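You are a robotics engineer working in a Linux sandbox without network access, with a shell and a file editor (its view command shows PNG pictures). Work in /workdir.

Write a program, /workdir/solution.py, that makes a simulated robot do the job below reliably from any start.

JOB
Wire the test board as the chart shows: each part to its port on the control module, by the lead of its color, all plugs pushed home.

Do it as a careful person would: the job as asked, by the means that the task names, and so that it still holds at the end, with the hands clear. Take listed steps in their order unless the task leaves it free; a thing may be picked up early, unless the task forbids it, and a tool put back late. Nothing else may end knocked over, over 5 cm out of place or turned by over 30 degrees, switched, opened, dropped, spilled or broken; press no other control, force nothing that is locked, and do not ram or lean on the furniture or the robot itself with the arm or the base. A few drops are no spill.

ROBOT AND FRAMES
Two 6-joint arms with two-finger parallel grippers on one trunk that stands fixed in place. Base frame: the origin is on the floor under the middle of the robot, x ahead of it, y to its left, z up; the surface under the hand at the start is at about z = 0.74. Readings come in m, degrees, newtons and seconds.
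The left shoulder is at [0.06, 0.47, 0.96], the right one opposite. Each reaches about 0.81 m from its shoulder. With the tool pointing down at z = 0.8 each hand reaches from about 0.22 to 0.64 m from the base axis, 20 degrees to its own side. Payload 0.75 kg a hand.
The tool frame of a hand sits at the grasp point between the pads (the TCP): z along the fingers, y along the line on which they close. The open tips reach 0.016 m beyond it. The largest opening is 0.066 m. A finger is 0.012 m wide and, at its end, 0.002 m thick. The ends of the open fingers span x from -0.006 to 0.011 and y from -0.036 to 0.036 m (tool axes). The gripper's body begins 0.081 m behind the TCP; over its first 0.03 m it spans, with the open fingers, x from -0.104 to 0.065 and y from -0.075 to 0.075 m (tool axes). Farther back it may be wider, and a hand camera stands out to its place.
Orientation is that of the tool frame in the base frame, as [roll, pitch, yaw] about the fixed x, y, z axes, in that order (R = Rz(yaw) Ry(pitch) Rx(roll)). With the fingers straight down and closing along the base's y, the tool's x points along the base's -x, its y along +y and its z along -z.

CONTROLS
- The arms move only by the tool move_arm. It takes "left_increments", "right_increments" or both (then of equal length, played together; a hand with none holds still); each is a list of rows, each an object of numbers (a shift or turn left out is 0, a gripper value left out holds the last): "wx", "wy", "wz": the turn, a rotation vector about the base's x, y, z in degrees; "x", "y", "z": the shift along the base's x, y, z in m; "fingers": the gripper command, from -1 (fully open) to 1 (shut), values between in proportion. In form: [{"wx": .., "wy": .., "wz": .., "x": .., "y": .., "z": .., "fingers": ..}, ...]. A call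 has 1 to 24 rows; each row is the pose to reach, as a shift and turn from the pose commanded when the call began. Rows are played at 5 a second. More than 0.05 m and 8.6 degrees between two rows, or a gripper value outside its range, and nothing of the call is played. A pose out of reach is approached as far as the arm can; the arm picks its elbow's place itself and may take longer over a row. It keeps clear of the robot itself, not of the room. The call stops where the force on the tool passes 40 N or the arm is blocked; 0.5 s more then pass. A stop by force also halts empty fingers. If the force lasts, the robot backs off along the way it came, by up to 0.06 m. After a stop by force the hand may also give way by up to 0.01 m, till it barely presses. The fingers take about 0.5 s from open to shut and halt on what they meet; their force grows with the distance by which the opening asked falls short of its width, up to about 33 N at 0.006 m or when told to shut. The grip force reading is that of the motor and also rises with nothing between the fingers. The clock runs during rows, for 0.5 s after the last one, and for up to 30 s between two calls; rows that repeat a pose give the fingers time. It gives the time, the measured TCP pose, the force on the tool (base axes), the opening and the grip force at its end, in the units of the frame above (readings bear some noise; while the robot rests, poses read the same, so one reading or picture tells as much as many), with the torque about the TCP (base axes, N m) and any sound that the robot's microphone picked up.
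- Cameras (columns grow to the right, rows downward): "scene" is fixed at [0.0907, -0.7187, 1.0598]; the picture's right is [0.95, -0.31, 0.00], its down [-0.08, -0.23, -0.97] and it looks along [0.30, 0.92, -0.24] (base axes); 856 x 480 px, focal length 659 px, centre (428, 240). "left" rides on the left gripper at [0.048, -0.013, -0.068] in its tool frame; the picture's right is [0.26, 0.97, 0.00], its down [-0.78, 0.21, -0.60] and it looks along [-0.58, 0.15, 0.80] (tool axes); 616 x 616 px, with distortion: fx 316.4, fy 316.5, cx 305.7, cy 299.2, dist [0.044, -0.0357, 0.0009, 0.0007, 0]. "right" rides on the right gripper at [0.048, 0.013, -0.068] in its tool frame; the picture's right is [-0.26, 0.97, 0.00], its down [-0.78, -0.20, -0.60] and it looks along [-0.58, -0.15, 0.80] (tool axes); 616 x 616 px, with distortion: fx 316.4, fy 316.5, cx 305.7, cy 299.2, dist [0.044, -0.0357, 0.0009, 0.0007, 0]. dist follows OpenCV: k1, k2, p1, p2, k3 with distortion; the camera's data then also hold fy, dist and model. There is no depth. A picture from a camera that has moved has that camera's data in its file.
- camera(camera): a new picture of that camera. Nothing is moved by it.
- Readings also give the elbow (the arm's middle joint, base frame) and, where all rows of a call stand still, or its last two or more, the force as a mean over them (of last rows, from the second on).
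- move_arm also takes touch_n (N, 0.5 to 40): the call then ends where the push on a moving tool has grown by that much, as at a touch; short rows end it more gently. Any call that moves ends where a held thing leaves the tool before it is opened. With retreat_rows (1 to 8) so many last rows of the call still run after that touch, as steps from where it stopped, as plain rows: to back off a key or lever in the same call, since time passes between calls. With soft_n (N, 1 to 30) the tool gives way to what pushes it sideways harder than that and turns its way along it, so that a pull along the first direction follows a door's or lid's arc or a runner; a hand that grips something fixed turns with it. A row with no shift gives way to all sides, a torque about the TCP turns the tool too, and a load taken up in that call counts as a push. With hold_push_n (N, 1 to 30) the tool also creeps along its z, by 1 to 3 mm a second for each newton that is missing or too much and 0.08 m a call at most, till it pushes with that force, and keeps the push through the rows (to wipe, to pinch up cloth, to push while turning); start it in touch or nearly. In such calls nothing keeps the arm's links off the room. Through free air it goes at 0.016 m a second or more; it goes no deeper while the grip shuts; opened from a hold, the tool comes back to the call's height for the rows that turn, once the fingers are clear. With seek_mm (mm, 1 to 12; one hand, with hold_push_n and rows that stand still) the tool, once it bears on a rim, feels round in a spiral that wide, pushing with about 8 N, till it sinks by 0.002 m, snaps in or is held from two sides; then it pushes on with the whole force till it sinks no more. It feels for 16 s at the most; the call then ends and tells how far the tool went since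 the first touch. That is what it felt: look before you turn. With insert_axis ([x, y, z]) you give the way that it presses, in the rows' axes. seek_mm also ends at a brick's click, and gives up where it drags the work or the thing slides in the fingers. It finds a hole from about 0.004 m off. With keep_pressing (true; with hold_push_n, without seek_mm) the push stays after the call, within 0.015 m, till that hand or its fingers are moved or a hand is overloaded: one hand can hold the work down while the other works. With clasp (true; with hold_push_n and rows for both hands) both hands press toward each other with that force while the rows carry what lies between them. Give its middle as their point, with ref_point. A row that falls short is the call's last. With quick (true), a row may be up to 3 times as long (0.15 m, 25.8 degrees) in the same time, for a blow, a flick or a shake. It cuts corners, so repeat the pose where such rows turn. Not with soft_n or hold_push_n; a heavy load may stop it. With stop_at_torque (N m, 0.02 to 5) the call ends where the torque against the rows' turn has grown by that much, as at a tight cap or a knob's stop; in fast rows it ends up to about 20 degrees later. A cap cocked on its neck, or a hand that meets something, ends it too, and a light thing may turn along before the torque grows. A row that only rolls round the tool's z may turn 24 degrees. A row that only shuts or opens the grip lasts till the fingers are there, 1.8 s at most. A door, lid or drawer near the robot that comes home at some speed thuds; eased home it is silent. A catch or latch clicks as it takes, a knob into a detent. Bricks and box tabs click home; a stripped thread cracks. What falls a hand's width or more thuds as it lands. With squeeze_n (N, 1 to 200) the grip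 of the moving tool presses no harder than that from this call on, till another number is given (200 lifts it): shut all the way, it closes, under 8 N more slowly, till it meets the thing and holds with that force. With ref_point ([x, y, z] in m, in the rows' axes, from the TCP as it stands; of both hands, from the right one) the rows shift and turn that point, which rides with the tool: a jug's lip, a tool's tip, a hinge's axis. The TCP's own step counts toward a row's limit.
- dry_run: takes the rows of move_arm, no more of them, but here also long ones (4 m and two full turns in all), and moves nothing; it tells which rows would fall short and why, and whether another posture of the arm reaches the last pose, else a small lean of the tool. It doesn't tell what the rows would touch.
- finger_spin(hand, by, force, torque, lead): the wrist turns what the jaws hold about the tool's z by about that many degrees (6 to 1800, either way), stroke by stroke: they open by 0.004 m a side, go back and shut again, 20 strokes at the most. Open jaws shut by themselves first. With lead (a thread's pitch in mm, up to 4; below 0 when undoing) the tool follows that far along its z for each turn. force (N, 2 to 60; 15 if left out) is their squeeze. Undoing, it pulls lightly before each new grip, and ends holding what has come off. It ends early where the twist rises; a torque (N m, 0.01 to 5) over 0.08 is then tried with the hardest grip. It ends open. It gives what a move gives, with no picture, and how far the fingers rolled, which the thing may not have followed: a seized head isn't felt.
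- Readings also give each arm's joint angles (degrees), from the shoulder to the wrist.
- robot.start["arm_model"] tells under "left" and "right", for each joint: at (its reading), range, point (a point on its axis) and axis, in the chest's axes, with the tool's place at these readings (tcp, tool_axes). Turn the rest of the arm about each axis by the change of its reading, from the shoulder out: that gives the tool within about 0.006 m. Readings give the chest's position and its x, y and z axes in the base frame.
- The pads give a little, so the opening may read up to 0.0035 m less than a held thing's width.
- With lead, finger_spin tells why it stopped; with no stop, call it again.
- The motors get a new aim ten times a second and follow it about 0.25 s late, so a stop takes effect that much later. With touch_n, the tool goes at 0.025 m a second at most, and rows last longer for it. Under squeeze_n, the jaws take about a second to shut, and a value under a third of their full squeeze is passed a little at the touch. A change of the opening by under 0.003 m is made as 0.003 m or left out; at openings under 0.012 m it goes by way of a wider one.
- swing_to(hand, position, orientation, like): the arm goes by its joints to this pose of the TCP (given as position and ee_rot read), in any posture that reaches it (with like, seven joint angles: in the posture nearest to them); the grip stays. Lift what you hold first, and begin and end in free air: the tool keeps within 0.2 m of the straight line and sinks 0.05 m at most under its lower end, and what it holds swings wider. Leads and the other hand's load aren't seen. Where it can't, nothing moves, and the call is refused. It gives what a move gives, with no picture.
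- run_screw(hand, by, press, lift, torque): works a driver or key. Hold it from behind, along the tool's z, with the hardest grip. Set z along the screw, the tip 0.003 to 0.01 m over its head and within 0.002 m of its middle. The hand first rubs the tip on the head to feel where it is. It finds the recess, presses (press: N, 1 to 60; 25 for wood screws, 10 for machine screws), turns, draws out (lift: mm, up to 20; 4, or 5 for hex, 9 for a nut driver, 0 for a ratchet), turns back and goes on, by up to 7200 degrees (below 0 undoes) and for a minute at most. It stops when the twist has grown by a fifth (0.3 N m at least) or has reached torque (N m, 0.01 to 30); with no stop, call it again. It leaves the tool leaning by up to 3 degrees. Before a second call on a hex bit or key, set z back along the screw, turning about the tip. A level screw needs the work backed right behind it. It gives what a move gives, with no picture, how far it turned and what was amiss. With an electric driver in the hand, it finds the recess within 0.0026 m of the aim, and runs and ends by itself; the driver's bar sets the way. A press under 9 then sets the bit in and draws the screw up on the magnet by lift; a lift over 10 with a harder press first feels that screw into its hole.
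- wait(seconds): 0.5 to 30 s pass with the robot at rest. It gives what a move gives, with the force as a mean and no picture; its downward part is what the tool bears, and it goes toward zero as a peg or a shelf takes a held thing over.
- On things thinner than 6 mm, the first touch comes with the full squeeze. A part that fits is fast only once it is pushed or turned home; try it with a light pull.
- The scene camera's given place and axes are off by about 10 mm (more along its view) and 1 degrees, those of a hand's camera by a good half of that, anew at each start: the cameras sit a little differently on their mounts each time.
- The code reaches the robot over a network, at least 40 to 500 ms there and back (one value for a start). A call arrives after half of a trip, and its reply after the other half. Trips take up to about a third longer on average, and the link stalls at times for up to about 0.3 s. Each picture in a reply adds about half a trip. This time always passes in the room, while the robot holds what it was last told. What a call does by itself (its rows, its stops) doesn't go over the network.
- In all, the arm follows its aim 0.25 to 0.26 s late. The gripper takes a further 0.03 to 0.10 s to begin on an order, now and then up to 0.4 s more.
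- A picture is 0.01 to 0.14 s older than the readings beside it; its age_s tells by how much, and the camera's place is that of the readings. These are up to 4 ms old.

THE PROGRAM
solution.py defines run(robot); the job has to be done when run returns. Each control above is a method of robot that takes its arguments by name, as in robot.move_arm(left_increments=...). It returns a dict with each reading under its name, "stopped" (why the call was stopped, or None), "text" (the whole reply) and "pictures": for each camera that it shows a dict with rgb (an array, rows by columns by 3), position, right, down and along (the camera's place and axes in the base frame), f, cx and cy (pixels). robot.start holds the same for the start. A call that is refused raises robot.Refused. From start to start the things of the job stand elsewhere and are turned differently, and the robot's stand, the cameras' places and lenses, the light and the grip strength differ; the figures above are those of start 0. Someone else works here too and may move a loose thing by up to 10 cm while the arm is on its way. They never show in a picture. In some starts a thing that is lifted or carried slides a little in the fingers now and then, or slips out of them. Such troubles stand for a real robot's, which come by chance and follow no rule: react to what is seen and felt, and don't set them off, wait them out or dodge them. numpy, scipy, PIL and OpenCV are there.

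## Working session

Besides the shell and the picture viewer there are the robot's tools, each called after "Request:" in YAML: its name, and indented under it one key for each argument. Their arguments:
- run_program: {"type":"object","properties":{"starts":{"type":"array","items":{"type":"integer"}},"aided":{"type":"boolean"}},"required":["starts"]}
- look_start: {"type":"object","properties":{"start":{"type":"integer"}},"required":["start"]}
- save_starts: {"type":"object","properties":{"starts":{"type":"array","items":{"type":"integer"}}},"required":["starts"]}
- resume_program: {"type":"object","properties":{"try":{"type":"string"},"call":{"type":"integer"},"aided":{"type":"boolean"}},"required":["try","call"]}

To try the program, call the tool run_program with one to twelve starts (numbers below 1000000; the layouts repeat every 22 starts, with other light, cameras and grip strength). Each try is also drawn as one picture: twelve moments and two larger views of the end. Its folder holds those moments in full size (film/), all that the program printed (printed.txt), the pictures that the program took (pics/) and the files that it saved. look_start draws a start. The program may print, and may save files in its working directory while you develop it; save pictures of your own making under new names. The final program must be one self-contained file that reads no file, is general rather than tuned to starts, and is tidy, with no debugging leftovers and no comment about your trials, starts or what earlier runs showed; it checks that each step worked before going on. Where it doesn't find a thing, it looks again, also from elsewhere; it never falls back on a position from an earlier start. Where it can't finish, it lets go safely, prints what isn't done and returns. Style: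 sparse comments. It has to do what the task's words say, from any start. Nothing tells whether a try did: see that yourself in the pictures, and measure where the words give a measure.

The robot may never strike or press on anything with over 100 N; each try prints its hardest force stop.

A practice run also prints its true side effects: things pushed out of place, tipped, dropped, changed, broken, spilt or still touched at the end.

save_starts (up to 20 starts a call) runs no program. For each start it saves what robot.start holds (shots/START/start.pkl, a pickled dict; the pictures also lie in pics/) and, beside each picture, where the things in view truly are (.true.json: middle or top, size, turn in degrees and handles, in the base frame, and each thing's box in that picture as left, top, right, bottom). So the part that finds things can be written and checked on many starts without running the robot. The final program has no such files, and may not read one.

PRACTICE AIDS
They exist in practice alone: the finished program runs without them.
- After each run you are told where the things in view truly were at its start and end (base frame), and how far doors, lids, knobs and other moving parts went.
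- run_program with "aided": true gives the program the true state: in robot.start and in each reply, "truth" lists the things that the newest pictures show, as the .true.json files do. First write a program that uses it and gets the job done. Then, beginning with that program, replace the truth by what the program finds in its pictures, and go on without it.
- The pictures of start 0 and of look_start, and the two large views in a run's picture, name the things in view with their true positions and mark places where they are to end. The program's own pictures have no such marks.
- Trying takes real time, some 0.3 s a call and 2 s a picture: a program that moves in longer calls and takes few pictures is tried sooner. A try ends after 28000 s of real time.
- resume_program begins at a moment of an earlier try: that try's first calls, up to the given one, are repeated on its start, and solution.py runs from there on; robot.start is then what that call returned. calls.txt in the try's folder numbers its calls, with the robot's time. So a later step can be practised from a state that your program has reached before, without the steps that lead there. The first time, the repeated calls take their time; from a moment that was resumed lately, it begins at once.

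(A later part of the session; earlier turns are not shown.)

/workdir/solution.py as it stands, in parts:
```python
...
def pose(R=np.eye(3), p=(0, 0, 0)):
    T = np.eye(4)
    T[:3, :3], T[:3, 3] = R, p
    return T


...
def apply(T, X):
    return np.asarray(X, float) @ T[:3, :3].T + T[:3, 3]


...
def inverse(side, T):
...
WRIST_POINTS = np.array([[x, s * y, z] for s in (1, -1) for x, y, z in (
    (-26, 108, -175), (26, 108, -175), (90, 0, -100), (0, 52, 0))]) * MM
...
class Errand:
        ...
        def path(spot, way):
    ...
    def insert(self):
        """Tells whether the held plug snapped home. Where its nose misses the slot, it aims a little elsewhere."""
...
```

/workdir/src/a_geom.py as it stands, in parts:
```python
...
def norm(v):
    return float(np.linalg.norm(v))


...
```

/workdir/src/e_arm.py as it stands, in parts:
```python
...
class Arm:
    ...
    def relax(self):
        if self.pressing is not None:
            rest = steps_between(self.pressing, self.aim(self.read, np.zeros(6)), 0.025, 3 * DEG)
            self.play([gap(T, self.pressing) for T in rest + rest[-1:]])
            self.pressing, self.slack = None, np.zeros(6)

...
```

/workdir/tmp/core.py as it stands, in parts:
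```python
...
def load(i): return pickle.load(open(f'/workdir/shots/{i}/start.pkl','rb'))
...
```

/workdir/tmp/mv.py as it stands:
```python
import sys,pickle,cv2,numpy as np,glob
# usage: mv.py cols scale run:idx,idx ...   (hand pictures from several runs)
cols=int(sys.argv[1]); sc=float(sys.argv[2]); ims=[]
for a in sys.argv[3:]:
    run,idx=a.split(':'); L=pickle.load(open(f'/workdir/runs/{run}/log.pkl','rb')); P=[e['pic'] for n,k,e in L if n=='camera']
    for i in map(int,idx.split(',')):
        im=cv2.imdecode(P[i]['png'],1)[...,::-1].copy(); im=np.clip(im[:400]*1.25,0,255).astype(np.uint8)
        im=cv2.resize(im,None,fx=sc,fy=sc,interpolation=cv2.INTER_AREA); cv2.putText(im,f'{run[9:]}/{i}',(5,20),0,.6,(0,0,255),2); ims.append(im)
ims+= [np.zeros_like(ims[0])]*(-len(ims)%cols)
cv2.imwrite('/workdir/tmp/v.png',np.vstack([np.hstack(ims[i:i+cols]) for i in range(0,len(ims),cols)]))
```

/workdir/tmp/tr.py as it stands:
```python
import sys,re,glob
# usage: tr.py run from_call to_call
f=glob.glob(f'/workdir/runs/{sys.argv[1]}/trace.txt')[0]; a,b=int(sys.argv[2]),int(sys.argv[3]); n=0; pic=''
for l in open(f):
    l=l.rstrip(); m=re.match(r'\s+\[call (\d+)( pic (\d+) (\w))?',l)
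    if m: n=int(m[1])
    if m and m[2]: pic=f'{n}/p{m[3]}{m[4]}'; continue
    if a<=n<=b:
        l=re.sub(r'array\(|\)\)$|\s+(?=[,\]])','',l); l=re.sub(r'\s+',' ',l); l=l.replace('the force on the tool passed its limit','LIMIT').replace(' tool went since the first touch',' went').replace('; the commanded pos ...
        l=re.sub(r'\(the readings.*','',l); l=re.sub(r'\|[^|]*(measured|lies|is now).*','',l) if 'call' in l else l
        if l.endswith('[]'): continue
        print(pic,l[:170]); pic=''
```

View /workdir/runs/022_start27/film.png

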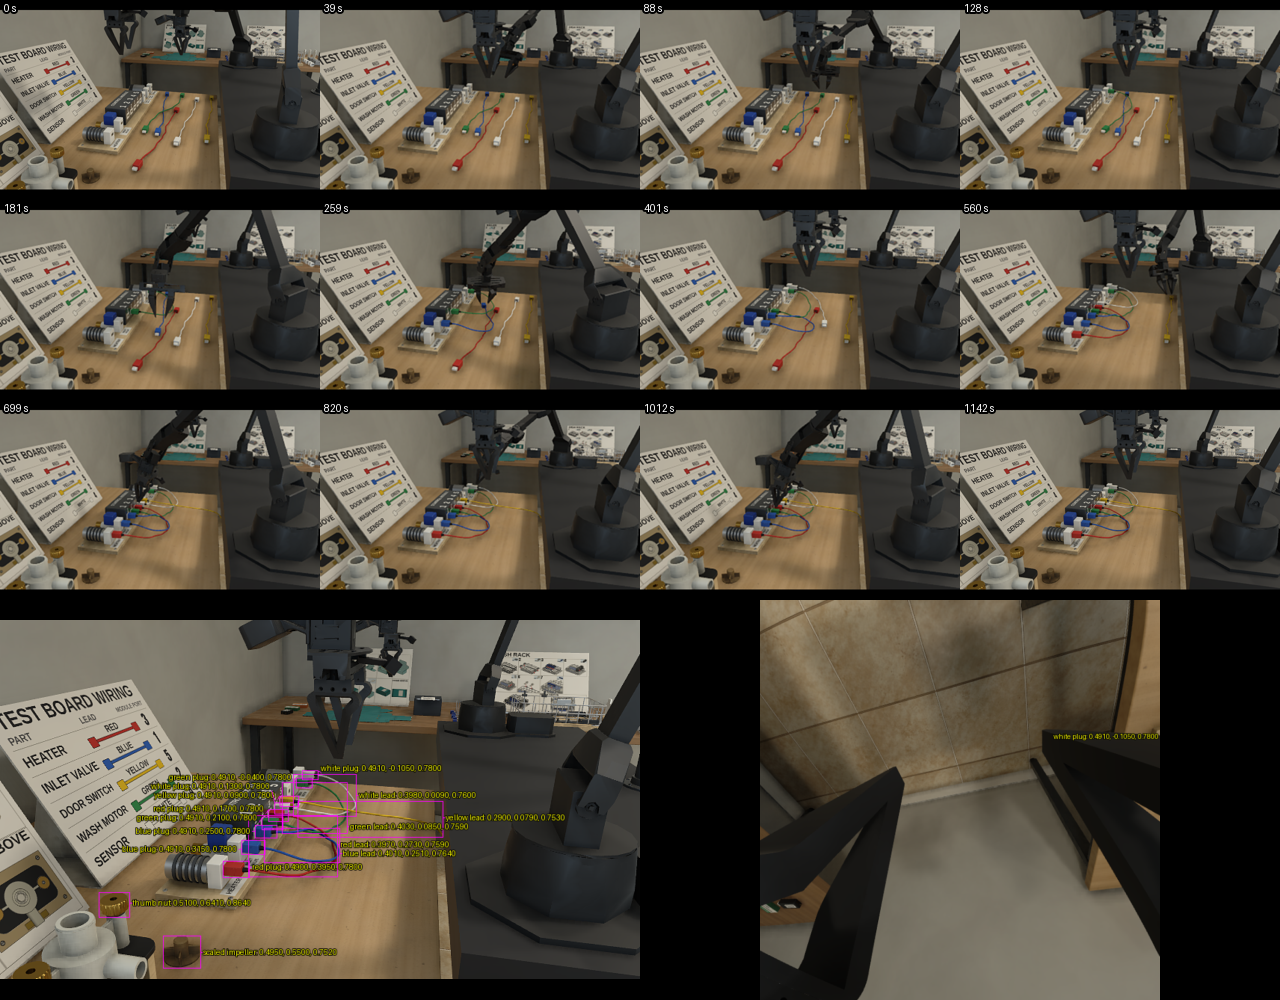

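```bash
cd /workdir; python3 tmp/tr.py 022_start27 286 400 | grep -v "press\|board\|in hand" | cut -c1-150 | head -70
```

```text
289/p72r  look right [ 208. -106.] -10 {'yellow': ['(212 -108 745 | r-0 p-0 h-91)']}
  take yellow (212 -108 745 | r-0 p-0 h-91) None {} for door switch
  tug yellow (212 -108 745 | r-0 p-0 h-91) right [214. -57. 738.] yaw -55 tilt 24 opening 0.024 [80. 0. 0.]
291/p73r  cable 4.4 -1.0
  [call 293] right hand out of reach, approached as far as the arm can: row 2 (row 2: the arm would meet the robot's body; short by 0.005 m and 0.0 de
  miss [ 3.3 -4.6 11.7] [-2.1, -7.5, 9.2]
 FAILED yellow door switch the fingers did not get down
  checkpoint 296
298/p74r  look right [ 212. -108.] -10 {'yellow': ['(212 -107 746 | r86 p-1 h-92)']}
  checkpoint 298
301/p75l  look left [222. 295.] -10 {'yellow': ['(225 295 746 | r0 p-1 h88)']}
  take yellow (225 295 746 | r0 p-1 h88) None {} for port 5
  tug yellow (225 295 746 | r0 p-1 h88) left [224. 249. 738.] yaw -58 tilt 24 opening 0.024 [80. 0. 0.]
303/p76l  cable 4.5 3.0
  miss [ 0.8 -1.1 3.6] [0.4, -3.9, 18.7]
  grip 0.0024
  pulled 0.0024
  checkpoint 309
311/p77l  look left [305. 295.] -10 {'yellow': ['(283 289 747 | r-0 p-1 h115)']}
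  take yellow (283 289 747 | r-0 p-1 h115) left 20 for port 5
313/p78l  refit 0.95 True (285 290 745 | r-1 p-0 h115) [ 2.4 1. -2.6]
  place (0.0, 20, (None, 0.03, 0)) (0.0, 20)
315/p79l  refit 0.94 True (286 290 746 | r-1 p0 h115) [ 0.4 -0.4 0.8]
  miss [-0.7 1.5 -0.8] [0.0, -1.0, 1.9]
  grip 0.0167
  draped 0
  pad [-15.2 -0.4 0.3] ease 8.0
  pad [-15.2 -0.4 0.3] ease 8.0
  pad [-15.4 -0.4 0.6] ease 8.0
  pad [-15.4 -0.5 0.7] ease 8.0
  [call 332] heard: snap
 SEATED yellow port 5 648
  checkpoint 336
339/p84r  look right [ 212. -108.] -10 {}
341/p85r  look right [251. -76.] -10 {}
343/p86r  look right [331. -36.] -10 {}
346/p87l  look left [251. 124.] -10 {}
349/p88r  look right [391. -37.] -10 {}
352/p89l  look left [392. 183.] -10 {}
354/p90l  look left [252. 324.] -10 {}
356/p91l  look left [332. 364.] -10 {}
358/p92l  look left [392. 403.] -10 {}
360/p93l  look left [283. 504.] -10 {}
362/p94l  look left [393. 543.] -10 {}
  checkpoint 362
364/p95l  check heater (0.96, 98, [ 0.5, 0.8, 1.5, 0.7, 0.1, -0.4]
366/p96l  check inlet valve (0.68, 69, [ 0.2, 1.3, -0.6, -0.5, -0.1, -0.1]
368/p97l  check port 1 (0.88, 89, [-0.3, 1.4, 0.7, 0.3, -0., -0.2]
370/p98l  check port 2 (0.78, 79, [ 0.1, -0., -0.3, 0.2, -0.1, -0.2]
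372/p99l  check port 3 (0.87, 88, [-0.3, 0.2, -0.5, 0.3, 0.2, -0.1]
374/p100l  check port 4 (0.92, 93, [-0.5, 0.7, 0.1, 0.1, 0.4, -0.]
376/p101l  check port 5 (0.83, 84, [-0.4, 0.8, -0.7, 0.3, 0.1, -0.1]
379/p102r  check wash motor (1.0, 102, [-0.3, 1.3, -0.5, 1., 0., -0.3]
381/p103r  check sensor (0.81, 83, [-0.2, 1.2, -0.4, 0.5, 0.2, -0.1]
  checkpoint 381
383/p104r  look right [ 212. -108.] -10 {}
385/p105r  look right [251. -76.] -10 {}
387/p106r  look right [332. -37.] -10 {}
390/p107l  look left [252. 124.] -10 {}
393/p108r  look right [392. -37.] -10 {}
396/p109l  look left [393. 183.] -10 {}
398/p110l  look left [253. 324.] -10 {}
400/p111l  look left [334. 363.] -10 {}
```

```bash
cd /workdir; python3 tmp/mv.py 3 0.7 022_start27:72,73,74,84,85,87; python3 - <<'EOF'
import pickle
L=pickle.load(open('/workdir/runs/022_start27/log.pkl','rb'))
for i,(n,k,e) in enumerate(L):
    if 286<i<350 and e.get('truth'):
        print(i+1,n,[ (t.get('name'),t.get('middle'),t.get('tilt')) for t in e['truth'] if 'yellow' in str(t.get('name'))])
print(L[290][2].get('truth'))
for i in (291,292,293,294): print(L[i][0],L[i][2]['text'][:900])
EOF
```

```text
288 move_arm [('yellow lead', None, None), ('yellow plug', None, 90), ('yellow plug', None, 90)]
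289 camera [('yellow lead', None, None), ('yellow plug', None, 90), ('yellow plug', None, 90)]
290 move_arm [('yellow lead', None, None), ('yellow plug', None, 90), ('yellow plug', None, 90)]
291 camera [('yellow lead', None, None), ('yellow plug', None, 90), ('yellow plug', None, 90)]
292 move_arm [('yellow lead', None, None), ('yellow plug', None, 90), ('yellow plug', None, 90)]
293 move_arm [('yellow lead', None, None), ('yellow plug', None, 90), ('yellow plug', None, 90)]
294 move_arm [('yellow lead', None, None), ('yellow plug', None, 90), ('yellow plug', None, 90)]
295 move_arm [('yellow lead', None, None), ('yellow plug', None, 90), ('yellow plug', None, 90)]
296 move_arm [('yellow lead', None, None), ('yellow plug', None, 90), ('yellow plug', None, 90)]
297 move_arm [('yellow lead', None, None), ('yellow plug', None, 90), ('yellow plug', None, 90)]
298 camera [('yellow lead', None, None), ('yellow plug', None, 90), ('yellow plug', None, 90)]
299 move_arm [('yellow lead', None, None), ('yellow plug', None, 90), ('yellow plug', None, 90)]
300 move_arm [('yellow lead', None, None), ('yellow plug', None, 90), ('yellow plug', None, 90)]
301 camera [('yellow lead', None, None), ('yellow plug', None, 90), ('yellow plug', None, 90)]
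302 move_arm [('yellow lead', None, None), ('yellow plug', None, 90), ('yellow plug', None, 90)]
303 camera [('yellow lead', None, None), ('yellow plug', None, 90), ('yellow plug', None, 90)]
304 move_arm [('yellow lead', None, None), ('yellow plug', None, 90), ('yellow plug', None, 90)]
305 move_arm [('yellow lead', None, None), ('yellow plug', None, 90), ('yellow plug', None, 90)]
306 move_arm [('yellow lead', None, None), ('yellow plug', None, 90), ('yellow plug', None, 90)]
307 move_arm [('yellow lead', None, None), ('yellow plug', None, 87), ('yellow plug', None, 90)]
308 move_arm [('yellow lead', None, None), ('yellow plug', None, 90), ('yellow plug', None, 90)]
309 move_arm [('yellow lead', None, None), ('yellow plug', None, 90), ('yellow plug', None, 90)]
310 move_arm [('yellow lead', None, None), ('yellow plug', None, 90), ('yellow plug', None, 90)]
311 camera [('yellow lead', None, None), ('yellow plug', None, 90), ('yellow plug', None, 90)]
312 move_arm [('yellow lead', None, None), ('yellow plug', None, 90), ('yellow plug', None, 90)]
313 camera [('yellow lead', None, None), ('yellow plug', None, 90), ('yellow plug', None, 90)]
314 move_arm [('yellow lead', None, None), ('yellow plug', None, 90), ('yellow plug', None, 90)]
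315 camera [('yellow lead', None, None), ('yellow plug', None, 90), ('yellow plug', None, 90)]
316 move_arm [('yellow lead', None, None), ('yellow plug', None, 90), ('yellow plug', None, 90)]
317 move_arm [('yellow lead', None, None), ('yellow plug', None, 90), ('yellow plug', None, 90)]
318 move_arm [('yellow lead', None, None), ('yellow plug', None, 89), ('yellow plug', None, 90)]
319 camera [('yellow lead', None, None), ('yellow plug', None, 89), ('yellow plug', None, 90)]
320 move_arm [('yellow lead', None, None), ('yellow plug', None, 90), ('yellow plug', None, 4)]
321 move_arm [('yellow lead', None, None), ('yellow plug', None, 90), ('yellow plug', None, 3)]
322 camera [('yellow lead', None, None), ('yellow plug', None, 90), ('yellow plug', None, 8)]
323 move_arm [('yellow lead', None, None), ('yellow plug', None, 91), ('yellow plug', None, 7)]
324 camera [('yellow lead', None, None), ('yellow plug', None, 91), ('yellow plug', None, 8)]
325 move_arm [('yellow lead', None, None), ('yellow plug', None, 91), ('yellow plug', None, 8)]
326 camera [('yellow lead', None, None), ('yellow plug', None, 91), ('yellow plug', None, 6)]
327 move_arm [('yellow lead', None, None), ('yellow plug', None, 91), ('yellow plug', None, 8)]
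328 move_arm [('yellow lead', None, None), ('yellow plug', None, 89), ('yellow plug', None, 10)]
329 move_arm [('yellow lead', None, None), ('yellow plug', None, 90), ('yellow plug', None, 10)]
330 move_arm [('yellow lead', None, None), ('yellow plug', None, 89), ('yellow plug', None, 10)]
331 move_arm [('yellow lead', None, None), ('yellow plug', None, 90), ('yellow plug', None, 11)]
332 move_arm [('yellow lead', None, None), ('yellow plug', None, 90), ('yellow plug', None, 11)]
333 move_arm [('yellow lead', None, None), ('yellow plug', None, 90), ('yellow plug', None, 11)]
334 move_arm [('yellow lead', None, None), ('yellow plug', None, 89), ('yellow plug', None, 11)]
335 move_arm [('yellow lead', None, None), ('yellow plug', None, 89), ('yellow plug', None, 11)]
336 move_arm [('yellow lead', None, None), ('yellow plug', None, 89), ('yellow plug', None, 11)]
337 move_arm [('yellow lead', None, None), ('yellow plug', None, 89), ('yellow plug', None, 11)]
338 move_arm [('yellow lead', None, None), ('yellow plug', None, 89), ('yellow plug', None, 11)]
339 camera [('yellow lead', None, None), ('yellow plug', None, 89), ('yellow plug', None, 11)]
340 move_arm [('yellow lead', None, None), ('yellow plug', None, 89), ('yellow plug', None, 11)]
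341 camera [('yellow lead', None, None), ('yellow plug', None, 89), ('yellow plug', None, 11)]
342 move_arm [('yellow lead', None, None), ('yellow plug', None, 89), ('yellow plug', None, 11)]
343 camera [('yellow lead', None, None), ('yellow plug', None, 89), ('yellow plug', None, 11)]
344 move_arm [('yellow lead', None, None), ('yellow plug', None, 89), ('yellow plug', None, 11)]
345 move_arm [('yellow lead', None, None), ('yellow plug', None, 89), ('yellow plug', None, 11)]
346 camera [('yellow lead', None, None), ('yellow plug', None, 89), ('yellow plug', None, 11)]
347 move_arm [('yellow lead', None, None), ('yellow plug', None, 89), ('yellow plug', None, 11)]
348 move_arm [('yellow lead', None, None), ('yellow plug', None, 89), ('yellow plug', None, 11)]
349 camera [('yellow lead', None, None), ('yellow plug', None, 89), ('yellow plug', None, 11)]
350 move_arm [('yellow lead', None, None), ('yellow plug', None, 89), ('yellow plug', None, 11)]
[{'name': 'yellow lead', 'centre': [0.217, 0.1, 0.743], 'corners': [[0.212, -0.081, 0.748], [0.212, -0.081, 0.748], [0.222, 0.281, 0.748], [0.222, 0.281, 0.748]], 'top_z': 0.748}, {'name': 'yellow plug', 'centre': [0.223, 0.306, 0.748], 'size': [0.018, 0.016, 0.038], 'yaw': -2.0, 'tilt': 90, 'foot_top_z': [0.74, 0.756]}, {'name': 'yellow plug', 'centre': [0.212, -0.106, 0.748], 'size': [0.018, 0.016, 0.038], 'yaw': 178.0, 'tilt': 90, 'foot_top_z': [0.74, 0.756]}, {'name': 'red lead', 'centre': [0.397, 0.273, 0.759], 'corners': [[0.403, 0.367, 0.765], [0.379, 0.188, 0.751], [0.466, 0.17, 0.78], [0.466, 0.394, 0.781]], 'top_z': 0.781}, {'name': 'red plug', 'centre': [0.49, 0.395, 0.78], 'size': [0.018, 0.016, 0.038], 'yaw': -88.0, 'tilt': 89, 'foot_top_z': [0.772, 0.789]}, {'name': 'red plug', 'centre': [0.491, 0.17, 0.78], 'size':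 [0.018, 0.016, 0.038], 'yaw': -90.0, 'tilt': 90, 'foot_top_z': [0.772, 0.788]}, {'name': 'white lead', 'centre': [0.398, 0.009, 0.76], 'corners': [[0.39, 0.092, 0.759], [0.397, -0.085, 0.761], [0.466, -0.105, 0.78], [0.466, 0.13, 0.78]], 'top_z': 0.78}, {'name': 'white plug', 'centre': [0.491, 0.13, 0.78], 'size': [0.018, 0.016, 0.038], 'yaw': -90.0, 'tilt': 89, 'foot_top_z': [0.772, 0.788]}, {'name': 'white plug', 'centre': [0.491, -0.105, 0.78], 'size': [0.018, 0.016, 0.038], 'yaw': -90.0, 'tilt': 90, 'foot_top_z': [0.772, 0.788]}, {'name': 'blue lead', 'centre': [0.401, 0.251, 0.764], 'corners': [[0.368, 0.297, 0.759], [0.371, 0.201, 0.751], [0.414, 0.181, 0.761], [0.466, 0.315, 0.78]], 'top_z': 0.781}, {'name': 'blue plug', 'centre': [0.491, 0.315, 0.78], 'size': [0.018, 0.016, 0.038], 'yaw': -91.0, 'tilt': 91, 'foot_top_z': [0.772, 0.788]}, {'name': 'blue plug', 'centre': [0.491, 0.25, 0.78], 'size': [0.018, 0.016, 0.038], 'yaw': -89.0, 'tilt': 89, 'foot_top_z': [0.772, 0.789]}, {'name': 'green lead', 'centre': [0.403, 0.085, 0.759], 'corners': [[0.396, 0.175, 0.755], [0.402, -0.017, 0.762], [0.466, -0.04, 0.78], [0.466, 0.21, 0.78]], 'top_z': 0.78}, {'name': 'green plug', 'centre': [0.491, 0.21, 0.78], 'size': [0.018, 0.016, 0.038], 'yaw': -90.0, 'tilt': 91, 'foot_top_z': [0.772, 0.788]}, {'name': 'green plug', 'centre': [0.491, -0.04, 0.78], 'size': [0.018, 0.016, 0.038], 'yaw': -91.0, 'tilt': 90, 'foot_top_z': [0.772, 0.788]}, {'name': 'thumb nut', 'centre': [0.51, 0.641, 0.864], 'size': [0.026, 0.026, 0.016], 'yaw': -90.0, 'tilt': 0, 'foot_top_z': [0.856, 0.871]}]
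move_arm t: 561.3
left_position: [0.3222, 0.4638, 1.006]
left_ee_rot: [175.3, -0.9, 177.6]
left_ft_force: [3.1, -1.1, -1.2]
left_ft_torque: [-0.02, -0.04, 0.0]
left_opening: 0.066
left_finger_force: 0.2
left_joint angles: [4.9, -16.6, 0.0, 118.0, -4.8, 79.7, 3.4]
left_elbow: [0.0321, 0.4719, 1.265]
right_position: [0.2226, -0.0705, 0.7693]
right_ee_rot: [179.5, -23.9, 130.0]
right_ft_force: [-1.5, -3.9, 2.6]
right_ft_torque: [-0.09, 0.09, 0.06]
right_opening: 0.0248
right_finger_force: 0.0
right_joint angles: [57.6, 31.7, 0.0, 109.0, 38.7, 37.8, 76.9]
right_elbow: [0.172, -0.294, 1.1838]
right joints allow a turn about the tool's z of: [100.0, -250.0]
chest position: [-0.0002, 0.0, 0.9599]
chest axes: [[1.0, 0.0, 0.0], [0.0, 1.0, 0.0], [0.0, 0.0, 1.0]]
stops so far: 2
move_arm t: 562.4
left_position: [0.3222, 0.4638, 1.006]
left_ee_rot: [175.3, -0.9, 177.6]
left_ft_force: [2.3, 0.2, -0.6]
left_ft_torque: [0.0, -0.06, -0.05]
left_opening: 0.066
left_finger_force: 0.1
left_joint angles: [4.9, -16.6, 0.0, 118.0, -4.8, 79.7, 3.4]
left_elbow: [0.031, 0.4719, 1.2651]
right_position: [0.2207, -0.0671, 0.7631]
right_ee_rot: [179.7, -24.2, 130.0]
right_ft_force: [-2.1, -7.5, 9.2]
right_ft_torque: [-0.17, 0.26, 0.18]
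right_opening: 0.0248
right_finger_force: 0.2
right_joint angles: [58.0, 32.9, 0.0, 108.5, 39.8, 37.4, 76.1]
right_elbow: [0.1732, -0.289, 1.1801]
right hand out of reach, approached as far as the arm can: row 2 (row 2: the arm would meet the robot's body; short by 0.005 m and 0.0 degrees)
right joints allow a turn about the tool's z of: [10.0, -170.0]
chest position: [-0.0002, 0.0, 0.9599]
chest axes: [[1.0, 0.0, 0.0], [0.0, 1.0, 0.0], [0.0, 0.0, 1.0]]
sto
move_arm t: 563.4
left_position: [0.3222, 0.4638, 1.0061]
left_ee_rot: [175.3, -0.8, 177.6]
left_ft_force: [2.5, -0.4, 0.0]
left_ft_torque: [0.01, -0.05, 0.03]
left_opening: 0.066
left_finger_force: 0.1
left_joint angles: [4.9, -16.6, 0.0, 118.0, -4.8, 79.7, 3.4]
left_elbow: [0.031, 0.4719, 1.2651]
right_position: [0.2231, -0.0702, 0.7689]
right_ee_rot: [-180.0, -23.9, 130.0]
right_ft_force: [3.0, 4.3, -5.0]
right_ft_torque: [0.08, -0.08, -0.1]
right_opening: 0.0248
right_finger_force: 0.0
right_joint angles: [57.5, 32.0, 0.0, 108.4, 38.5, 38.6, 77.1]
right_elbow: [0.173, -0.2931, 1.1829]
right joints allow a turn about the tool's z of: [90.0, -250.0]
chest position: [-0.0002, 0.0, 0.9599]
chest axes: [[1.0, 0.0, 0.0], [0.0, 1.0, 0.0], [0.0, 0.0, 1.0]]
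stops so far: 2
move_arm t: 564.8
left_position: [0.3221, 0.4638, 1.0062]
left_ee_rot: [175.3, -0.8, 177.6]
left_ft_force: [2.2, -0.3, -0.6]
left_mean force: [2.38, -0.34, -0.92]
left_ft_torque: [0.02, -0.1, 0.01]
left_opening: 0.066
left_finger_force: 0.0
left_joint angles: [4.9, -16.6, 0.0, 118.0, -4.8, 79.7, 3.4]
left_elbow: [0.031, 0.472, 1.264]
right_position: [0.224, -0.0704, 0.769]
right_ee_rot: [179.9, -24.1, 130.1]
right_ft_force: [2.1, 4.6, -4.0]
right_mean force: [2.51, 4.57, -4.11]
right_ft_torque: [0.0, -0.13, 0.01]
right_opening: 0.0275
right_finger_force: 0.1
right_joint angles: [57.4, 32.0, 0.0, 108.5, 38.7, 38.6, 76.7]
right_elbow: [0.1731, -0.2939, 1.183]
right joints allow a turn about the tool's z of: [90.0, -250.0]
chest position: [-0.0002, 0.0, 0.9599]
chest axes: [[1.0, 0.0, 0.0], [0.0, 1.0, 0.0], [0.0, 0.0, 1.0]]
stops so far: 2
```

View /workdir/tmp/v.png

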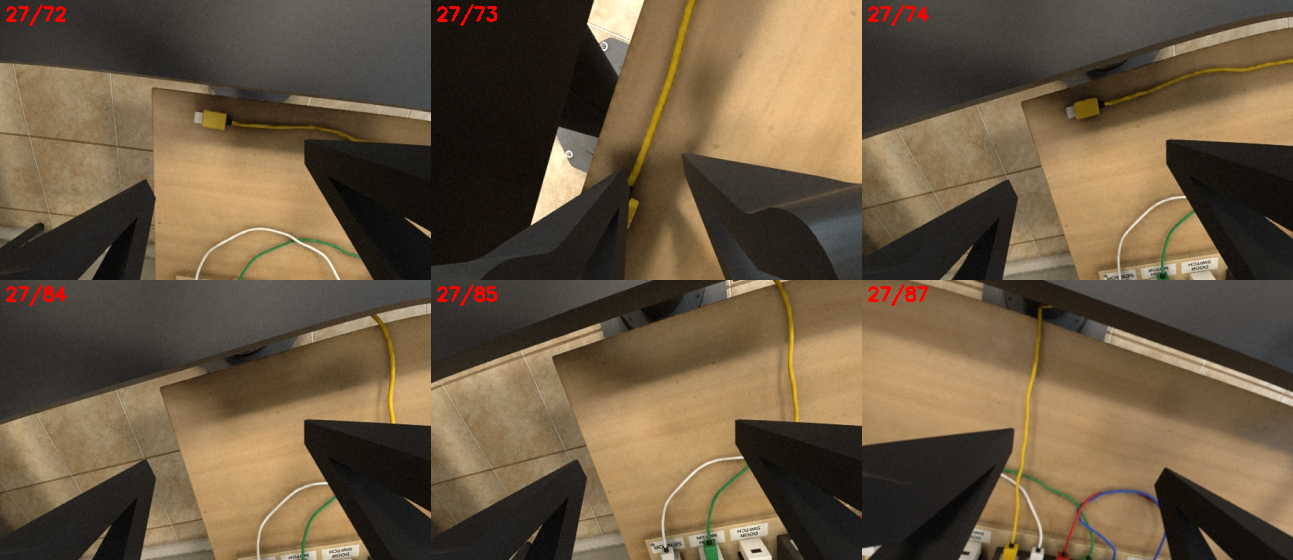

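```bash
cd /workdir
python3 - <<'EOF'
import pickle,glob
L=pickle.load(open('/workdir/runs/014_start0/log.pkl','rb'))
n=0
for x in L:
    s=str(x)
    if 'dry' in s[:40] and n<3: print(s[:900]); n+=1
print(type(L),len(L),str(L[0])[:600])
EOF
head -c 1500 runs/014_start0/printed.txt; grep -h "robot's body" runs/02[02]_*/trace.txt | wc -l; grep -c "robot's body" runs/02[02]_*/trace.txt | grep -v ":0"
```

```text
<class 'list'> 4 ('move_arm', {'left_increments': [{'wx': -0.14052537810659257, 'wy': -0.6995323587097378, 'wz': -0.08016051805154506, 'x': -0.024135683152420928, 'y': 0.015143637461086767, 'z': -0.008769250160943098, 'fingers': -1.0}, {'wx': -0.14136505204897165, 'wy': -0.813849481884018, 'wz': -0.0599908074794326, 'x': -0.04633130945783076, 'y': 0.02913838210882519, 'z': -0.02089338565239185}, {'wx': -0.13753129275102136, 'wy': -0.9273231732665937, 'wz': -0.03984973965981296, 'x': -0.06855161369995477, 'y': 0.04315536062843717, 'z': -0.0329617584097881}, {'wx': -0.1280439761442041, 'wy': -1.0399998130592065,

21
runs/020_start14/trace.txt:6
runs/020_start16/trace.txt:2
runs/020_start43/trace.txt:2
runs/022_start27/trace.txt:1
runs/022_start36/trace.txt:8
runs/022_start38/trace.txt:2
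```

```bash
cd /workdir; for a in "022_start36 272 300" "022_start37 185 222" "022_start65 40 66"; do echo "== $a"; python3 tmp/tr.py $a | grep -v "press\|board" | cut -c1-130; done
```

```text
== 022_start36 272 300
272/p68l  look left [324. 105.] -10 {'red': ['(408 62 742 | r-1 p1 h-130)']}
274/p69l  look left [408. 62.] -10 {'red': ['(409 59 745 | r0 p0 h-129)']}
  take red (409 59 745 | r0 p0 h-129) left 20 for port 3
277/p70l  refit 0.97 True (414 63 742 | r-3 p4 h-129) [ 4.5 3.8 -3.7]
  place (0.0, 10, (11.5, 0.0245, 0)) (25.5, 20)
279/p71l  refit 0.97 True (414 63 743 | r-3 p5 h-129) [0.5 0.5 0.7]
  miss [-4.1 1.9 -2.6] [-2.2, 1.6, 2.2]
  miss [-0.4 -2.6 2.1] [-5.8, 6.0, 2.8]
  grip 0.0168
284/p72l  in hand 0.93 [(53, 59), (21, 21)] [ 0.1 4. -0.4 -2.1 -0. -2.8]
  draped 0
  pad [-9.7 -0.1 2.7] ease 2.8
  pad [-9.7 -0.1 2.7] ease 2.8
287/p73l  in hand 0.9 [(52, 60), (21, 21)] [-0.1 -7.5 0.3 0.9 0.2 0.8]
  pad [-10.2 -0.2 3.2] ease 0.8
  pad [-10.2 -0.2 3.2] ease 0.8
  spot (444 279 744 | r0 p0 h1) 0
  retilt 6 20
  miss [-1.2 -2.5 0.9] [0.8, -3.5, 7.5]
292/p74l  refit 0.93 True (435 281 748 | r-5 p-4 h26) [-11.2 7.4 5.1]
  [call 293] stopped in row 6 (left hand): the held thing left the tool
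  miss [ 0.5 1.2 -2.7] [0.8, -0.2, 1.1]
  miss [0.1 0.7 3.5] [5.1, -3.4, -3.6]
  grip 0.0182
 FAILED red port 3 the fingers did not close on the right thing
  checkpoint 298
300/p75l  look left [450. 273.] -10 {'red': ['(417 259 745 | r91 p-0 h60)']}
  take red (417 259 745 | r91 p-0 h60) left 5 for port 3
== 022_start37 185 222
185/p47l  look left [482. 138.] -10 {'white': ['(405 124 741 | r-1 p-0 h83)']}
187/p48l  look left [405. 124.] -10 {'white': ['(405 125 741 | r2 p-0 h84)']}
  take white (405 125 741 | r2 p-0 h84) left 20 for port 4
189/p49l  refit 0.83 True (406 128 739 | r-0 p1 h84) [ 1.3 3.2 -1.7]
  place (0.0, 20, (11.5, 0.03, 0)) (0.5, 20)
191/p50l  refit 0.81 True (406 128 740 | r-1 p1 h84) [ 0.1 -0.9 0.9]
  miss [0.8 0.1 0.1] [1.0, -0.9, 2.2]
  grip 0.0169
195/p51l  in hand 0.81 [(44, 59), (21, 21)] [ 0.1 -0.6 -0.4 0.2 0.2 0.1]
  draped 0
  pad [-11.7 -0.3 0.5] ease -10.6
  spot (373 77 739 | r0 p0 h0) 0
  retilt 19 40
  miss [ 0.6 1. -0.1] [-1.8, 2.8, 6.5]
200/p52l  refit 0.65 False (368 77 739 | r-1 p-0 h5) [-5.4 1. 0.2]
  miss [ 0.2 -1.2 1.3] [3.2, -6.4, -4.6]
  grip 0.0169
204/p53l  in hand 0.96 [(54, 57), (21, 21)] [ -0.1 -10.1 0.1 -5. 0.2 4.5]
  draped 0
  pad [-14. -0.2 -1.6] ease -1.9
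  pad [-14. -0.2 -1.6] ease -1.9
  spot (373 62 739 | r0 p0 h0) 0
  retilt 30 40
  miss [-0.2 0.7 1.5] [-0.6, 0.4, 5.6]
209/p54l  refit 0.54 False (348 54 745 | r3 p16 h17) [-26.9 -4.3 1.6]
  miss [ 0.6 -3.1 1.1] [-1.6, 4.0, 2.1]
  miss [-1.2 -0. -0.3] [2.8, -7.0, -5.1]
  grip 0.0169
214/p55l  in hand 0.72 [(34, 55), (21, 21)] [ 0.1 -0.4 0.3 6.1 0.1 0.6]
  draped 0
  pad [-24.6 0. 0.1] ease 2.6
  pad [-24.6 0. 0.1] ease 2.6
  spot (388 62 739 | r0 p0 h0) 0
  retilt 40 40
  miss [ 1.1 -0.1 0.1] [-2.0, 2.9, 3.2]
219/p56l  refit 0.93 True (394 63 739 | r0 p1 h17) [4.7 4.5 0.2]
  miss [ 0. 1.6 -0.9] [-3.1, 6.7, 3.1]
  grip 0.0167
== 022_start65 40 66
40/p8r  look right [416. -61.] -10 {'green': ['(419 -57 747 | r1 p-4 h-76)']}
  take green (419 -57 747 | r1 p-4 h-76) right 0 for wash motor
42/p9r  refit 1.0 True (420 -57 745 | r-1 p-0 h-76) [ 1.3 -0.2 -2.8]
  place (0.0, 0, (None, 0.03, 0)) (0.0, 0)
44/p10r  refit 0.89 True (421 -57 745 | r-1 p0 h-76) [0.6 0.1 0.4]
  miss [-1. 0.6 0.7] [-5.6, -6.5, 2.1]
  grip 0.0169
48/p11r  in hand 0.9 [(51, 59), (21, 21)] [-0.1 -0.2 0.1 1.5 -0. -0.5]
  draped 0
  pad [-17. 0. 1.1] ease -14.8
  spot (401 -118 745 | r0 p0 h-57) 0
  retilt 0 35
  miss [-0.2 0.3 0.7] [-5.1, -5.0, 2.9]
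53/p12r  refit 0.67 True (400 -121 748 | r89 p1 h-73) [-3.8 -4.4 2.4]
  miss [-0.2 -1.4 -1.2] [4.4, 8.4, -3.8]
  grip 0.0171
57/p13r  in hand 0.48 [(35, 73), (10, 21)] [ 0.1 31. -0.1 6. -0.5 -13.]
  draped 0
  pad [-27.1 0.4 -0.5] ease 3.6
  pad [-27.1 0.4 -0.5] ease 3.6
  spot (416 -118 745 | r0 p0 h-43) -147.5
  retilt 66 35
  [call 59] stopped in row 4 (right hand): LIMIT at 40 N 
  miss [ 4.7 5.2 26.7] [0.8, 3.7, 3.9]
62/p14r  refit 0.58 False (405 -126 751 | r-3 p13 h-63) [-14.5 -11. 2.9]
  miss [-0.4 0.2 1.6] [-3.5, -6.3, 3.5]
  grip 0.0022
 FAILED green wash motor the fingers did not close on the right thing
  checkpoint 67
```

```bash
cd /workdir; python3 tmp/mv.py 4 0.52 022_start36:73,74,75 022_start37:51,52,53,54,55,56 022_start65:12,13,14
```

```text
(no output)
```

View /workdir/tmp/v.png

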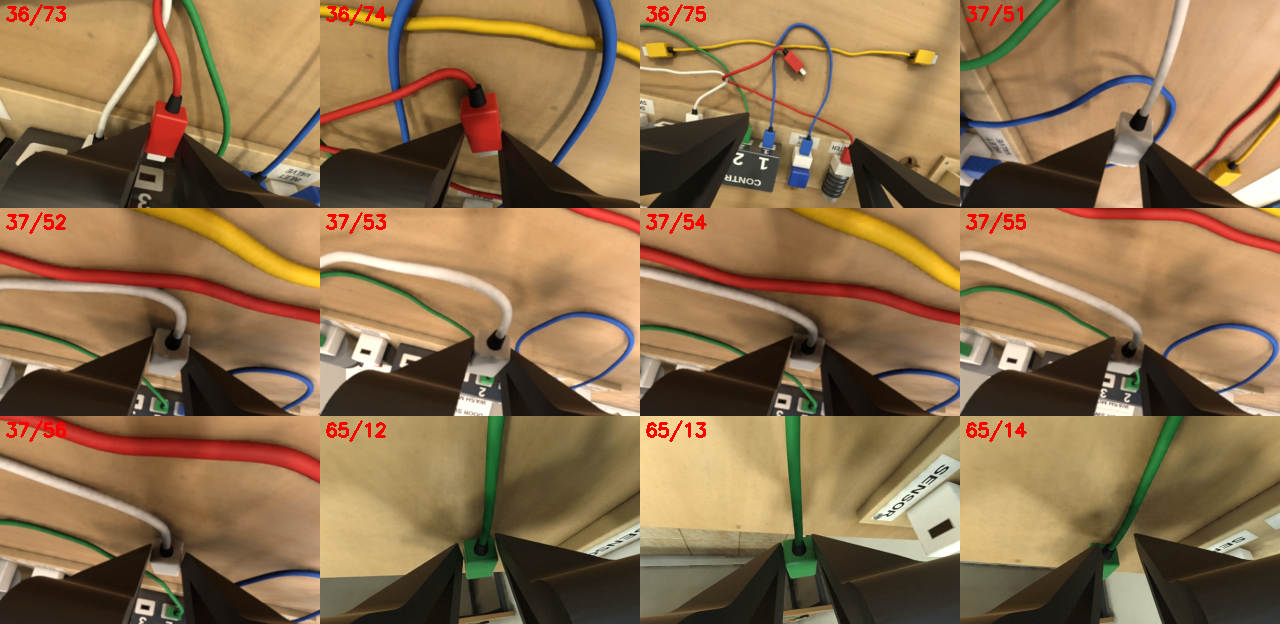

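```bash
cd /workdir; python3 tmp/tr.py 022_start38 304 335 | cut -c1-150; cat > tmp/b1.py <<'EOF'
import sys,glob,pickle,re; sys.path.insert(0,'/workdir')
from solution import *
for d in sorted(glob.glob('/workdir/runs/02[012]_*')):
    L=pickle.load(open(d+'/log.pkl','rb')); last=None
    for i,(n,k,e) in enumerate(L):
        if n=='move_arm':
            if "robot's body" in e['text']:
                side='left' if 'left_increments' in k else 'right'
                T=pose(Rotation.from_euler('xyz',e[side+'_ee_rot'],degrees=True).as_matrix(),e[side+'_position'])
                q=inverse(side,T); X=apply(T,WRIST_POINTS); j=X[:,0].argmin()
                w=apply(T,[0,0,-0.2])
                m=re.search(r"\(row (\d+): the arm would meet the robot's body; short by ([\d.]+) m and ([\d.]+)",e['text'])
                print(d[14:],i+1,side[0],'rows',len(k[side+'_increments']),m and m.groups(),'min',j,(X[j]*1e3).round(),'wrist',(w*1e3).round(),'tcp',(T[:3,3]*1e3).round(),'elb',np.round(np.array(e[side+'_elbow'])*1e3),'op',e[side+'_opening'],np.round(e[side+'_ft_force']))
EOF
python3 tmp/b1.py | cut -c1-210 | awk 'NR%1==0' | head -50
```

```text
306/p78l  look left [206. 18.] -10 {'yellow': ['(210 18 744 | r0 p0 h-93)']}
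  take yellow (210 18 744 | r0 p0 h-93) None {} for door switch
  tug yellow (210 18 744 | r0 p0 h-93) left [213. 53. 737.] yaw 59 tilt 24 opening 0.024 [80. 0. 0.]
308/p79l  cable 4.3 -2.0
  [call 310] left hand out of reach, approached as far as the arm can: row 3 (row 3: the arm would meet the robot's body; short by 0.007 m and 0.0 deg
  miss [3.6 1.6 8.1] [-1.3, 4.4, 7.0]
 FAILED yellow door switch the fingers did not get down
  checkpoint 313
315/p80l  look left [210. 18.] -10 {'yellow': ['(210 17 745 | r-0 p-0 h-93)']}
  take yellow (210 17 745 | r-0 p-0 h-93) None {} for door switch
  tug yellow (210 17 745 | r-0 p-0 h-93) left [213. 82. 737.] yaw 59 tilt 24 opening 0.024 [110. 0. 0.]
317/p81l  cable 4.3 -3.0
  [call 319] left hand out of reach, approached as far as the arm can: row 3 (row 3: the arm would meet the robot's body; short by 0.006 m and 0.0 deg
  miss [5. 1. 7.4] [0.5, 2.3, 4.7]
 FAILED yellow door switch the fingers did not get down
  checkpoint 322
324/p82l  look left [210. 17.] -10 {'yellow': ['(210 17 745 | r-0 p-0 h-93)']}
  take yellow (210 17 745 | r-0 p-0 h-93) None {} for door switch
  tug yellow (210 17 745 | r-0 p-0 h-93) left [212. 105. 737.] yaw -55 tilt 24 opening 0.024 [103.4 37.6 0.]
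326/p83l  cable 4.4 -3.0
  miss [-0. -1.7 3.6] [1.2, -2.7, 7.7]
  grip 0.0023
  pulled 0.0023
  checkpoint 332
334/p84l  look left [313. 54.] -10 {'yellow': ['(345 55 743 | r1 p-0 h-71)']}
  take yellow (345 55 743 | r1 p-0 h-71) left 40 for door switch
020_start14 276 r rows 24 ('17', '0.002', '5.0') min 1 [207. -88. 750.] wrist [194. -59. 860.] tcp [ 388. -103.  849.] elb [ 143. -216. 1110.] op 0.0148 [-2. -5.  5.]
020_start14 277 r rows 6 ('5', '0.02', '0.0') min 1 [198. -77. 746.] wrist [202. -54. 857.] tcp [393. -95. 815.] elb [ 147. -215. 1105.] op 0.0148 [ -5. -12.  14.]
020_start14 861 l rows 24 ('16', '0.002', '3.0') min 5 [188. 118. 753.] wrist [176.  84. 861.] tcp [369. 134. 852.] elb [ 134.  223. 1124.] op 0.0148 [-1.  3.  2.]
020_start14 862 l rows 6 ('4', '0.016', '0.0') min 5 [177. 118. 751.] wrist [183.  83. 859.] tcp [372. 132. 819.] elb [ 138.  222. 1121.] op 0.0148 [-2.  4.  2.]
020_start14 891 l rows 24 ('16', '0.001', '4.0') min 5 [183.  59. 755.] wrist [172.  33. 865.] tcp [358. 105. 855.] elb [ 127.  208. 1103.] op 0.0148 [-1.  4.  3.]
020_start14 892 l rows 6 ('4', '0.018', '0.0') min 5 [173.  54. 751.] wrist [177.  36. 864.] tcp [360. 104. 824.] elb [ 130.  209. 1104.] op 0.0148 [-3.  4.  2.]
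020_start16 510 l rows 24 ('17', '0.003', '7.0') min 5 [178.  75. 753.] wrist [189.  41. 861.] tcp [348. 159. 835.] elb [ 138.  211. 1103.] op 0.015 [-2.  4.  4.]
020_start16 511 l rows 6 ('4', '0.015', '0.0') min 5 [169.  67. 751.] wrist [196.  40. 858.] tcp [350. 155. 802.] elb [ 143.  210. 1099.] op 0.015 [-1.  3.  4.]
020_start43 301 l rows 22 ('20', '0.01', '0.0') min 0 [163.  10. 807.] wrist [203.  26. 912.] tcp [315. 150. 803.] elb [ 139.  226. 1126.] op 0.0148 [-1.  4.  2.]
020_start43 302 l rows 7 ('1', '0.005', '0.0') min 0 [163.  10. 806.] wrist [203.  26. 912.] tcp [315. 150. 802.] elb [ 139.  226. 1126.] op 0.0148 [-1.  2.  2.]
021_start17 66 l rows 15 ('8', '0.002', '4.0') min 0 [245.  40. 745.] wrist [271.  45. 856.] tcp [312. 230. 792.] elb [ 184.  219. 1084.] op 0.0167 [ 2. -7. -4.]
021_start17 100 l rows 24 ('23', '0.003', '2.0') min 0 [173. 294. 760.] wrist [163. 336. 866.] tcp [341. 407. 807.] elb [ 202.  286. 1159.] op 0.0149 [-0.  1.  4.]
021_start17 102 l rows 4 ('1', '0.012', '2.0') min 0 [170. 295. 765.] wrist [163. 340. 869.] tcp [341. 405. 805.] elb [ 203.  290. 1162.] op 0.0149 [ 0. -0. -7.]
021_start17 105 l rows 4 ('1', '0.011', '0.0') min 4 [171. 432. 953.] wrist [163. 332. 899.] tcp [337. 404. 832.] elb [ 175.  317. 1199.] op 0.0217 [ 2. -0. -8.]
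021_start3 142 r rows 4 ('3', '0.013', '0.0') min 1 [ 182. -142.  749.] wrist [210. -60. 823.] tcp [ 368. -182.  832.] elb [ 157. -206. 1080.] op 0.0229 [ 0. -5.  6.]
021_start3 334 r rows 15 ('7', '0.004', '7.0') min 0 [260. -90. 956.] wrist [284. -31. 861.] tcp [ 299. -220.  799.] elb [ 189. -218. 1076.] op 0.017 [ 3.  7. -6.]
021_start5 494 l rows 8 ('2', '0.001', '4.0') min 4 [221.  84. 942.] wrist [276.  22. 864.] tcp [313. 210. 806.] elb [ 183.  215. 1075.] op 0.0148 [ 5. -8. -6.]
021_start5 495 l rows 7 ('1', '0.005', '5.0') min 4 [221.  84. 943.] wrist [276.  22. 864.] tcp [313. 210. 806.] elb [ 183.  215. 1075.] op 0.0148 [ 5. -6. -5.]
022_start27 293 r rows 4 ('2', '0.005', '0.0') min 5 [ 168. -174.  933.] wrist [ 273. -131.  946.] tcp [221. -67. 763.] elb [ 173. -289. 1180.] op 0.0248 [-2. -8.  9.]
022_start36 309 l rows 24 ('23', '0.002', '4.0') min 4 [170. 195. 761.] wrist [162. 152. 866.] tcp [355. 127. 824.] elb [ 133.  242. 1151.] op 0.0149 [-1.  4.  3.]
022_start36 310 l rows 15 ('1', '0.003', '6.0') min 4 [170. 195. 761.] wrist [162. 152. 866.] tcp [356. 127. 824.] elb [ 133.  242. 1151.] op 0.0149 [-0.  3.  3.]
022_start36 311 l rows 11 ('1', '0.015', '6.0') min 4 [170. 195. 761.] wrist [162. 152. 866.] tcp [356. 127. 824.] elb [ 133.  242. 1151.] op 0.0149 [1. 3. 4.]
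022_start36 314 l rows 4 ('3', '0.013', '0.0') min 0 [118. 164. 937.] wrist [168. 265. 947.] tcp [320. 146. 895.] elb [ 125.  347. 1232.] op 0.0218 [ 6. -6. -6.]
022_start36 327 l rows 15 ('8', '0.001', '8.0') min 0 [179. 104. 746.] wrist [182.  94. 860.] tcp [365. 164. 816.] elb [ 140.  226. 1126.] op 0.0149 [ 3. -4. -3.]
022_start36 364 l rows 24 ('20', '0.006', '8.0') min 4 [174. 257. 779.] wrist [156. 184. 865.] tcp [356. 185. 848.] elb [ 135.  248. 1157.] op 0.0149 [ 5. -0.  1.]
022_start36 365 l rows 15 ('1', '0.004', '6.0') min 4 [174. 256. 779.] wrist [156. 184. 865.] tcp [356. 185. 848.] elb [ 135.  248. 1157.] op 0.0149 [4. 0. 0.]
022_start36 366 l rows 15 ('1', '0.012', '6.0') min 4 [174. 256. 778.] wrist [156. 184. 865.] tcp [356. 185. 848.] elb [ 135.  248. 1157.] op 0.0149 [5. 1. 0.]
022_start38 310 l rows 4 ('3', '0.007', '0.0') min 1 [164. 162. 930.] wrist [275. 139. 943.] tcp [234.  62. 763.] elb [ 175.  292. 1180.] op 0.0239 [-1.  4.  7.]
022_start38 319 l rows 4 ('3', '0.006', '0.0') min 1 [164. 190. 929.] wrist [275. 168. 941.] tcp [236.  91. 761.] elb [ 177.  305. 1189.] op 0.0244 [0. 2. 5.]
```

```bash
cd /workdir; cat > tmp/h2.py <<'EOF'
import re,glob,pickle,numpy as np
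for f in sorted(glob.glob('/workdir/runs/02[02]_*/trace.txt')):
    L=None; n=0;p=0; col=''
    for l in open(f):
        m=re.match(r'\s+\[call (\d+) pic (\d+)',l)
        if m: n,p=int(m[1]),int(m[2])
        if l.startswith(' take'): col=l.split()[1]
        if l.startswith('  in hand'):
            sh=float(l.split()[2]); d=np.array(l[l.rindex('[')+1:l.rindex(']')].split(),float)
            if sh<0.68 or abs(d[1])>20:
                L=L or pickle.load(open(f.replace('trace.txt','log.pkl'),'rb'))
                e=L[n-2][2]; side=L[n-1][1]['camera']; tcp=np.array(e[side+'_position'])
                ts=[t for t in L[n-1][2].get('truth',[]) if t['name']==col+' plug']
                t=min(ts,key=lambda t:np.linalg.norm(tcp-t['centre'])) if ts else None
                print(f.split('/')[-2][:3],f.split('/')[-2][9:],p,col[0],sh,l[l.index('[('):l.index(')]')+2],d[[1,3,5]],'truetilt',t and t['tilt'],'op',e[side+'_opening'])
EOF
python3 tmp/h2.py
```

```text
020 12 13 g 0.41 [(33, 59), (0, 21)] [18.5 10.  -0.5] truetilt 90 op 0.017
020 14 185 y 0.53 [(21, 54), (19, 21)] [ 0.7  2.5 -0.9] truetilt 90 op 0.0169
020 15 37 w 0.46 [(24, 59), (13, 21)] [-15.4   6.2   6.9] truetilt 90 op 0.0168
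020 16 13 g 0.51 [(31, 67), (14, 21)] [ 5.6 -2.3  2.5] truetilt 90 op 0.017
020 16 15 g 0.4 [(28, 59), (4, 21)] [-7.4  5.2  4.1] truetilt 90 op 0.017
020 16 16 g 0.66 [(32, 59), (21, 21)] [-6.3 10.7  4.7] truetilt 91 op 0.017
020 16 18 g 0.6 [(38, 57), (9, 21)] [ 2.2 10.1  0.5] truetilt 90 op 0.017
020 20 66 w 0.51 [(36, 59), (5, 21)] [12.3  5.  -0.2] truetilt 90 op 0.0176
020 23 62 y 0.56 [(29, 56), (14, 21)] [0.4 4.  0.7] truetilt 90 op 0.0175
020 29 66 y 0.79 [(46, 52), (12, 21)] [ 24.8  -4.3 -10.8] truetilt 90 op 0.0169
020 29 67 y 0.84 [(45, 58), (21, 21)] [-24.8  -1.1  12.1] truetilt 116 op 0.0169
020 31 14 g 0.6 [(34, 56), (12, 21)] [5.8 3.  1.3] truetilt 85 op 0.0171
020 40 62 y 0.67 [(31, 57), (21, 21)] [-0.7  1.1 -0.2] truetilt 91 op 0.017
020 40 138 y 0.66 [(32, 59), (21, 21)] [-0.5  0.7 -8.1] truetilt 89 op 0.017
022 24 34 b 0.67 [(43, 55), (8, 21)] [ 1.5  1.5 -1. ] truetilt 90 op 0.017
022 24 50 w 0.49 [(30, 53), (6, 21)] [ 2.1 -4.   0.1] truetilt 90 op 0.017
022 36 15 g 0.38 [(25, 53), (3, 21)] [ 7.8 14.  -0.4] truetilt 89 op 0.017
022 36 16 g 0.38 [(23, 53), (5, 21)] [ 7.5 14.8 -0.4] truetilt 89 op 0.0173
022 36 17 g 0.43 [(27, 53), (5, 21)] [ 7.8 15.  -0.5] truetilt 89 op 0.017
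022 36 18 g 0.4 [(20, 54), (10, 21)] [-1.3  8.1  2. ] truetilt 89 op 0.017
022 38 58 w 0.52 [(36, 60), (6, 21)] [-9.4 -3.6  4. ] truetilt 89 op 0.017
022 51 32 b 0.54 [(23, 60), (21, 21)] [-3.8  2.1 -0.4] truetilt 90 op 0.0168
022 62 60 w 0.41 [(27, 54), (4, 21)] [3.3 5.4 4. ] truetilt 95 op 0.0172
022 62 61 w 0.52 [(37, 67), (9, 21)] [16.7 12.9 -8. ] truetilt 97 op 0.0172
022 62 95 y 0.53 [(26, 59), (16, 21)] [ 2.2  1.5 -1. ] truetilt 90 op 0.0176
022 62 96 y 0.56 [(28, 59), (17, 21)] [-0.1  0.7 -0.1] truetilt 91 op 0.0176
022 65 13 g 0.48 [(35, 73), (10, 21)] [ 31.   6. -13.] truetilt 90 op 0.0171
```

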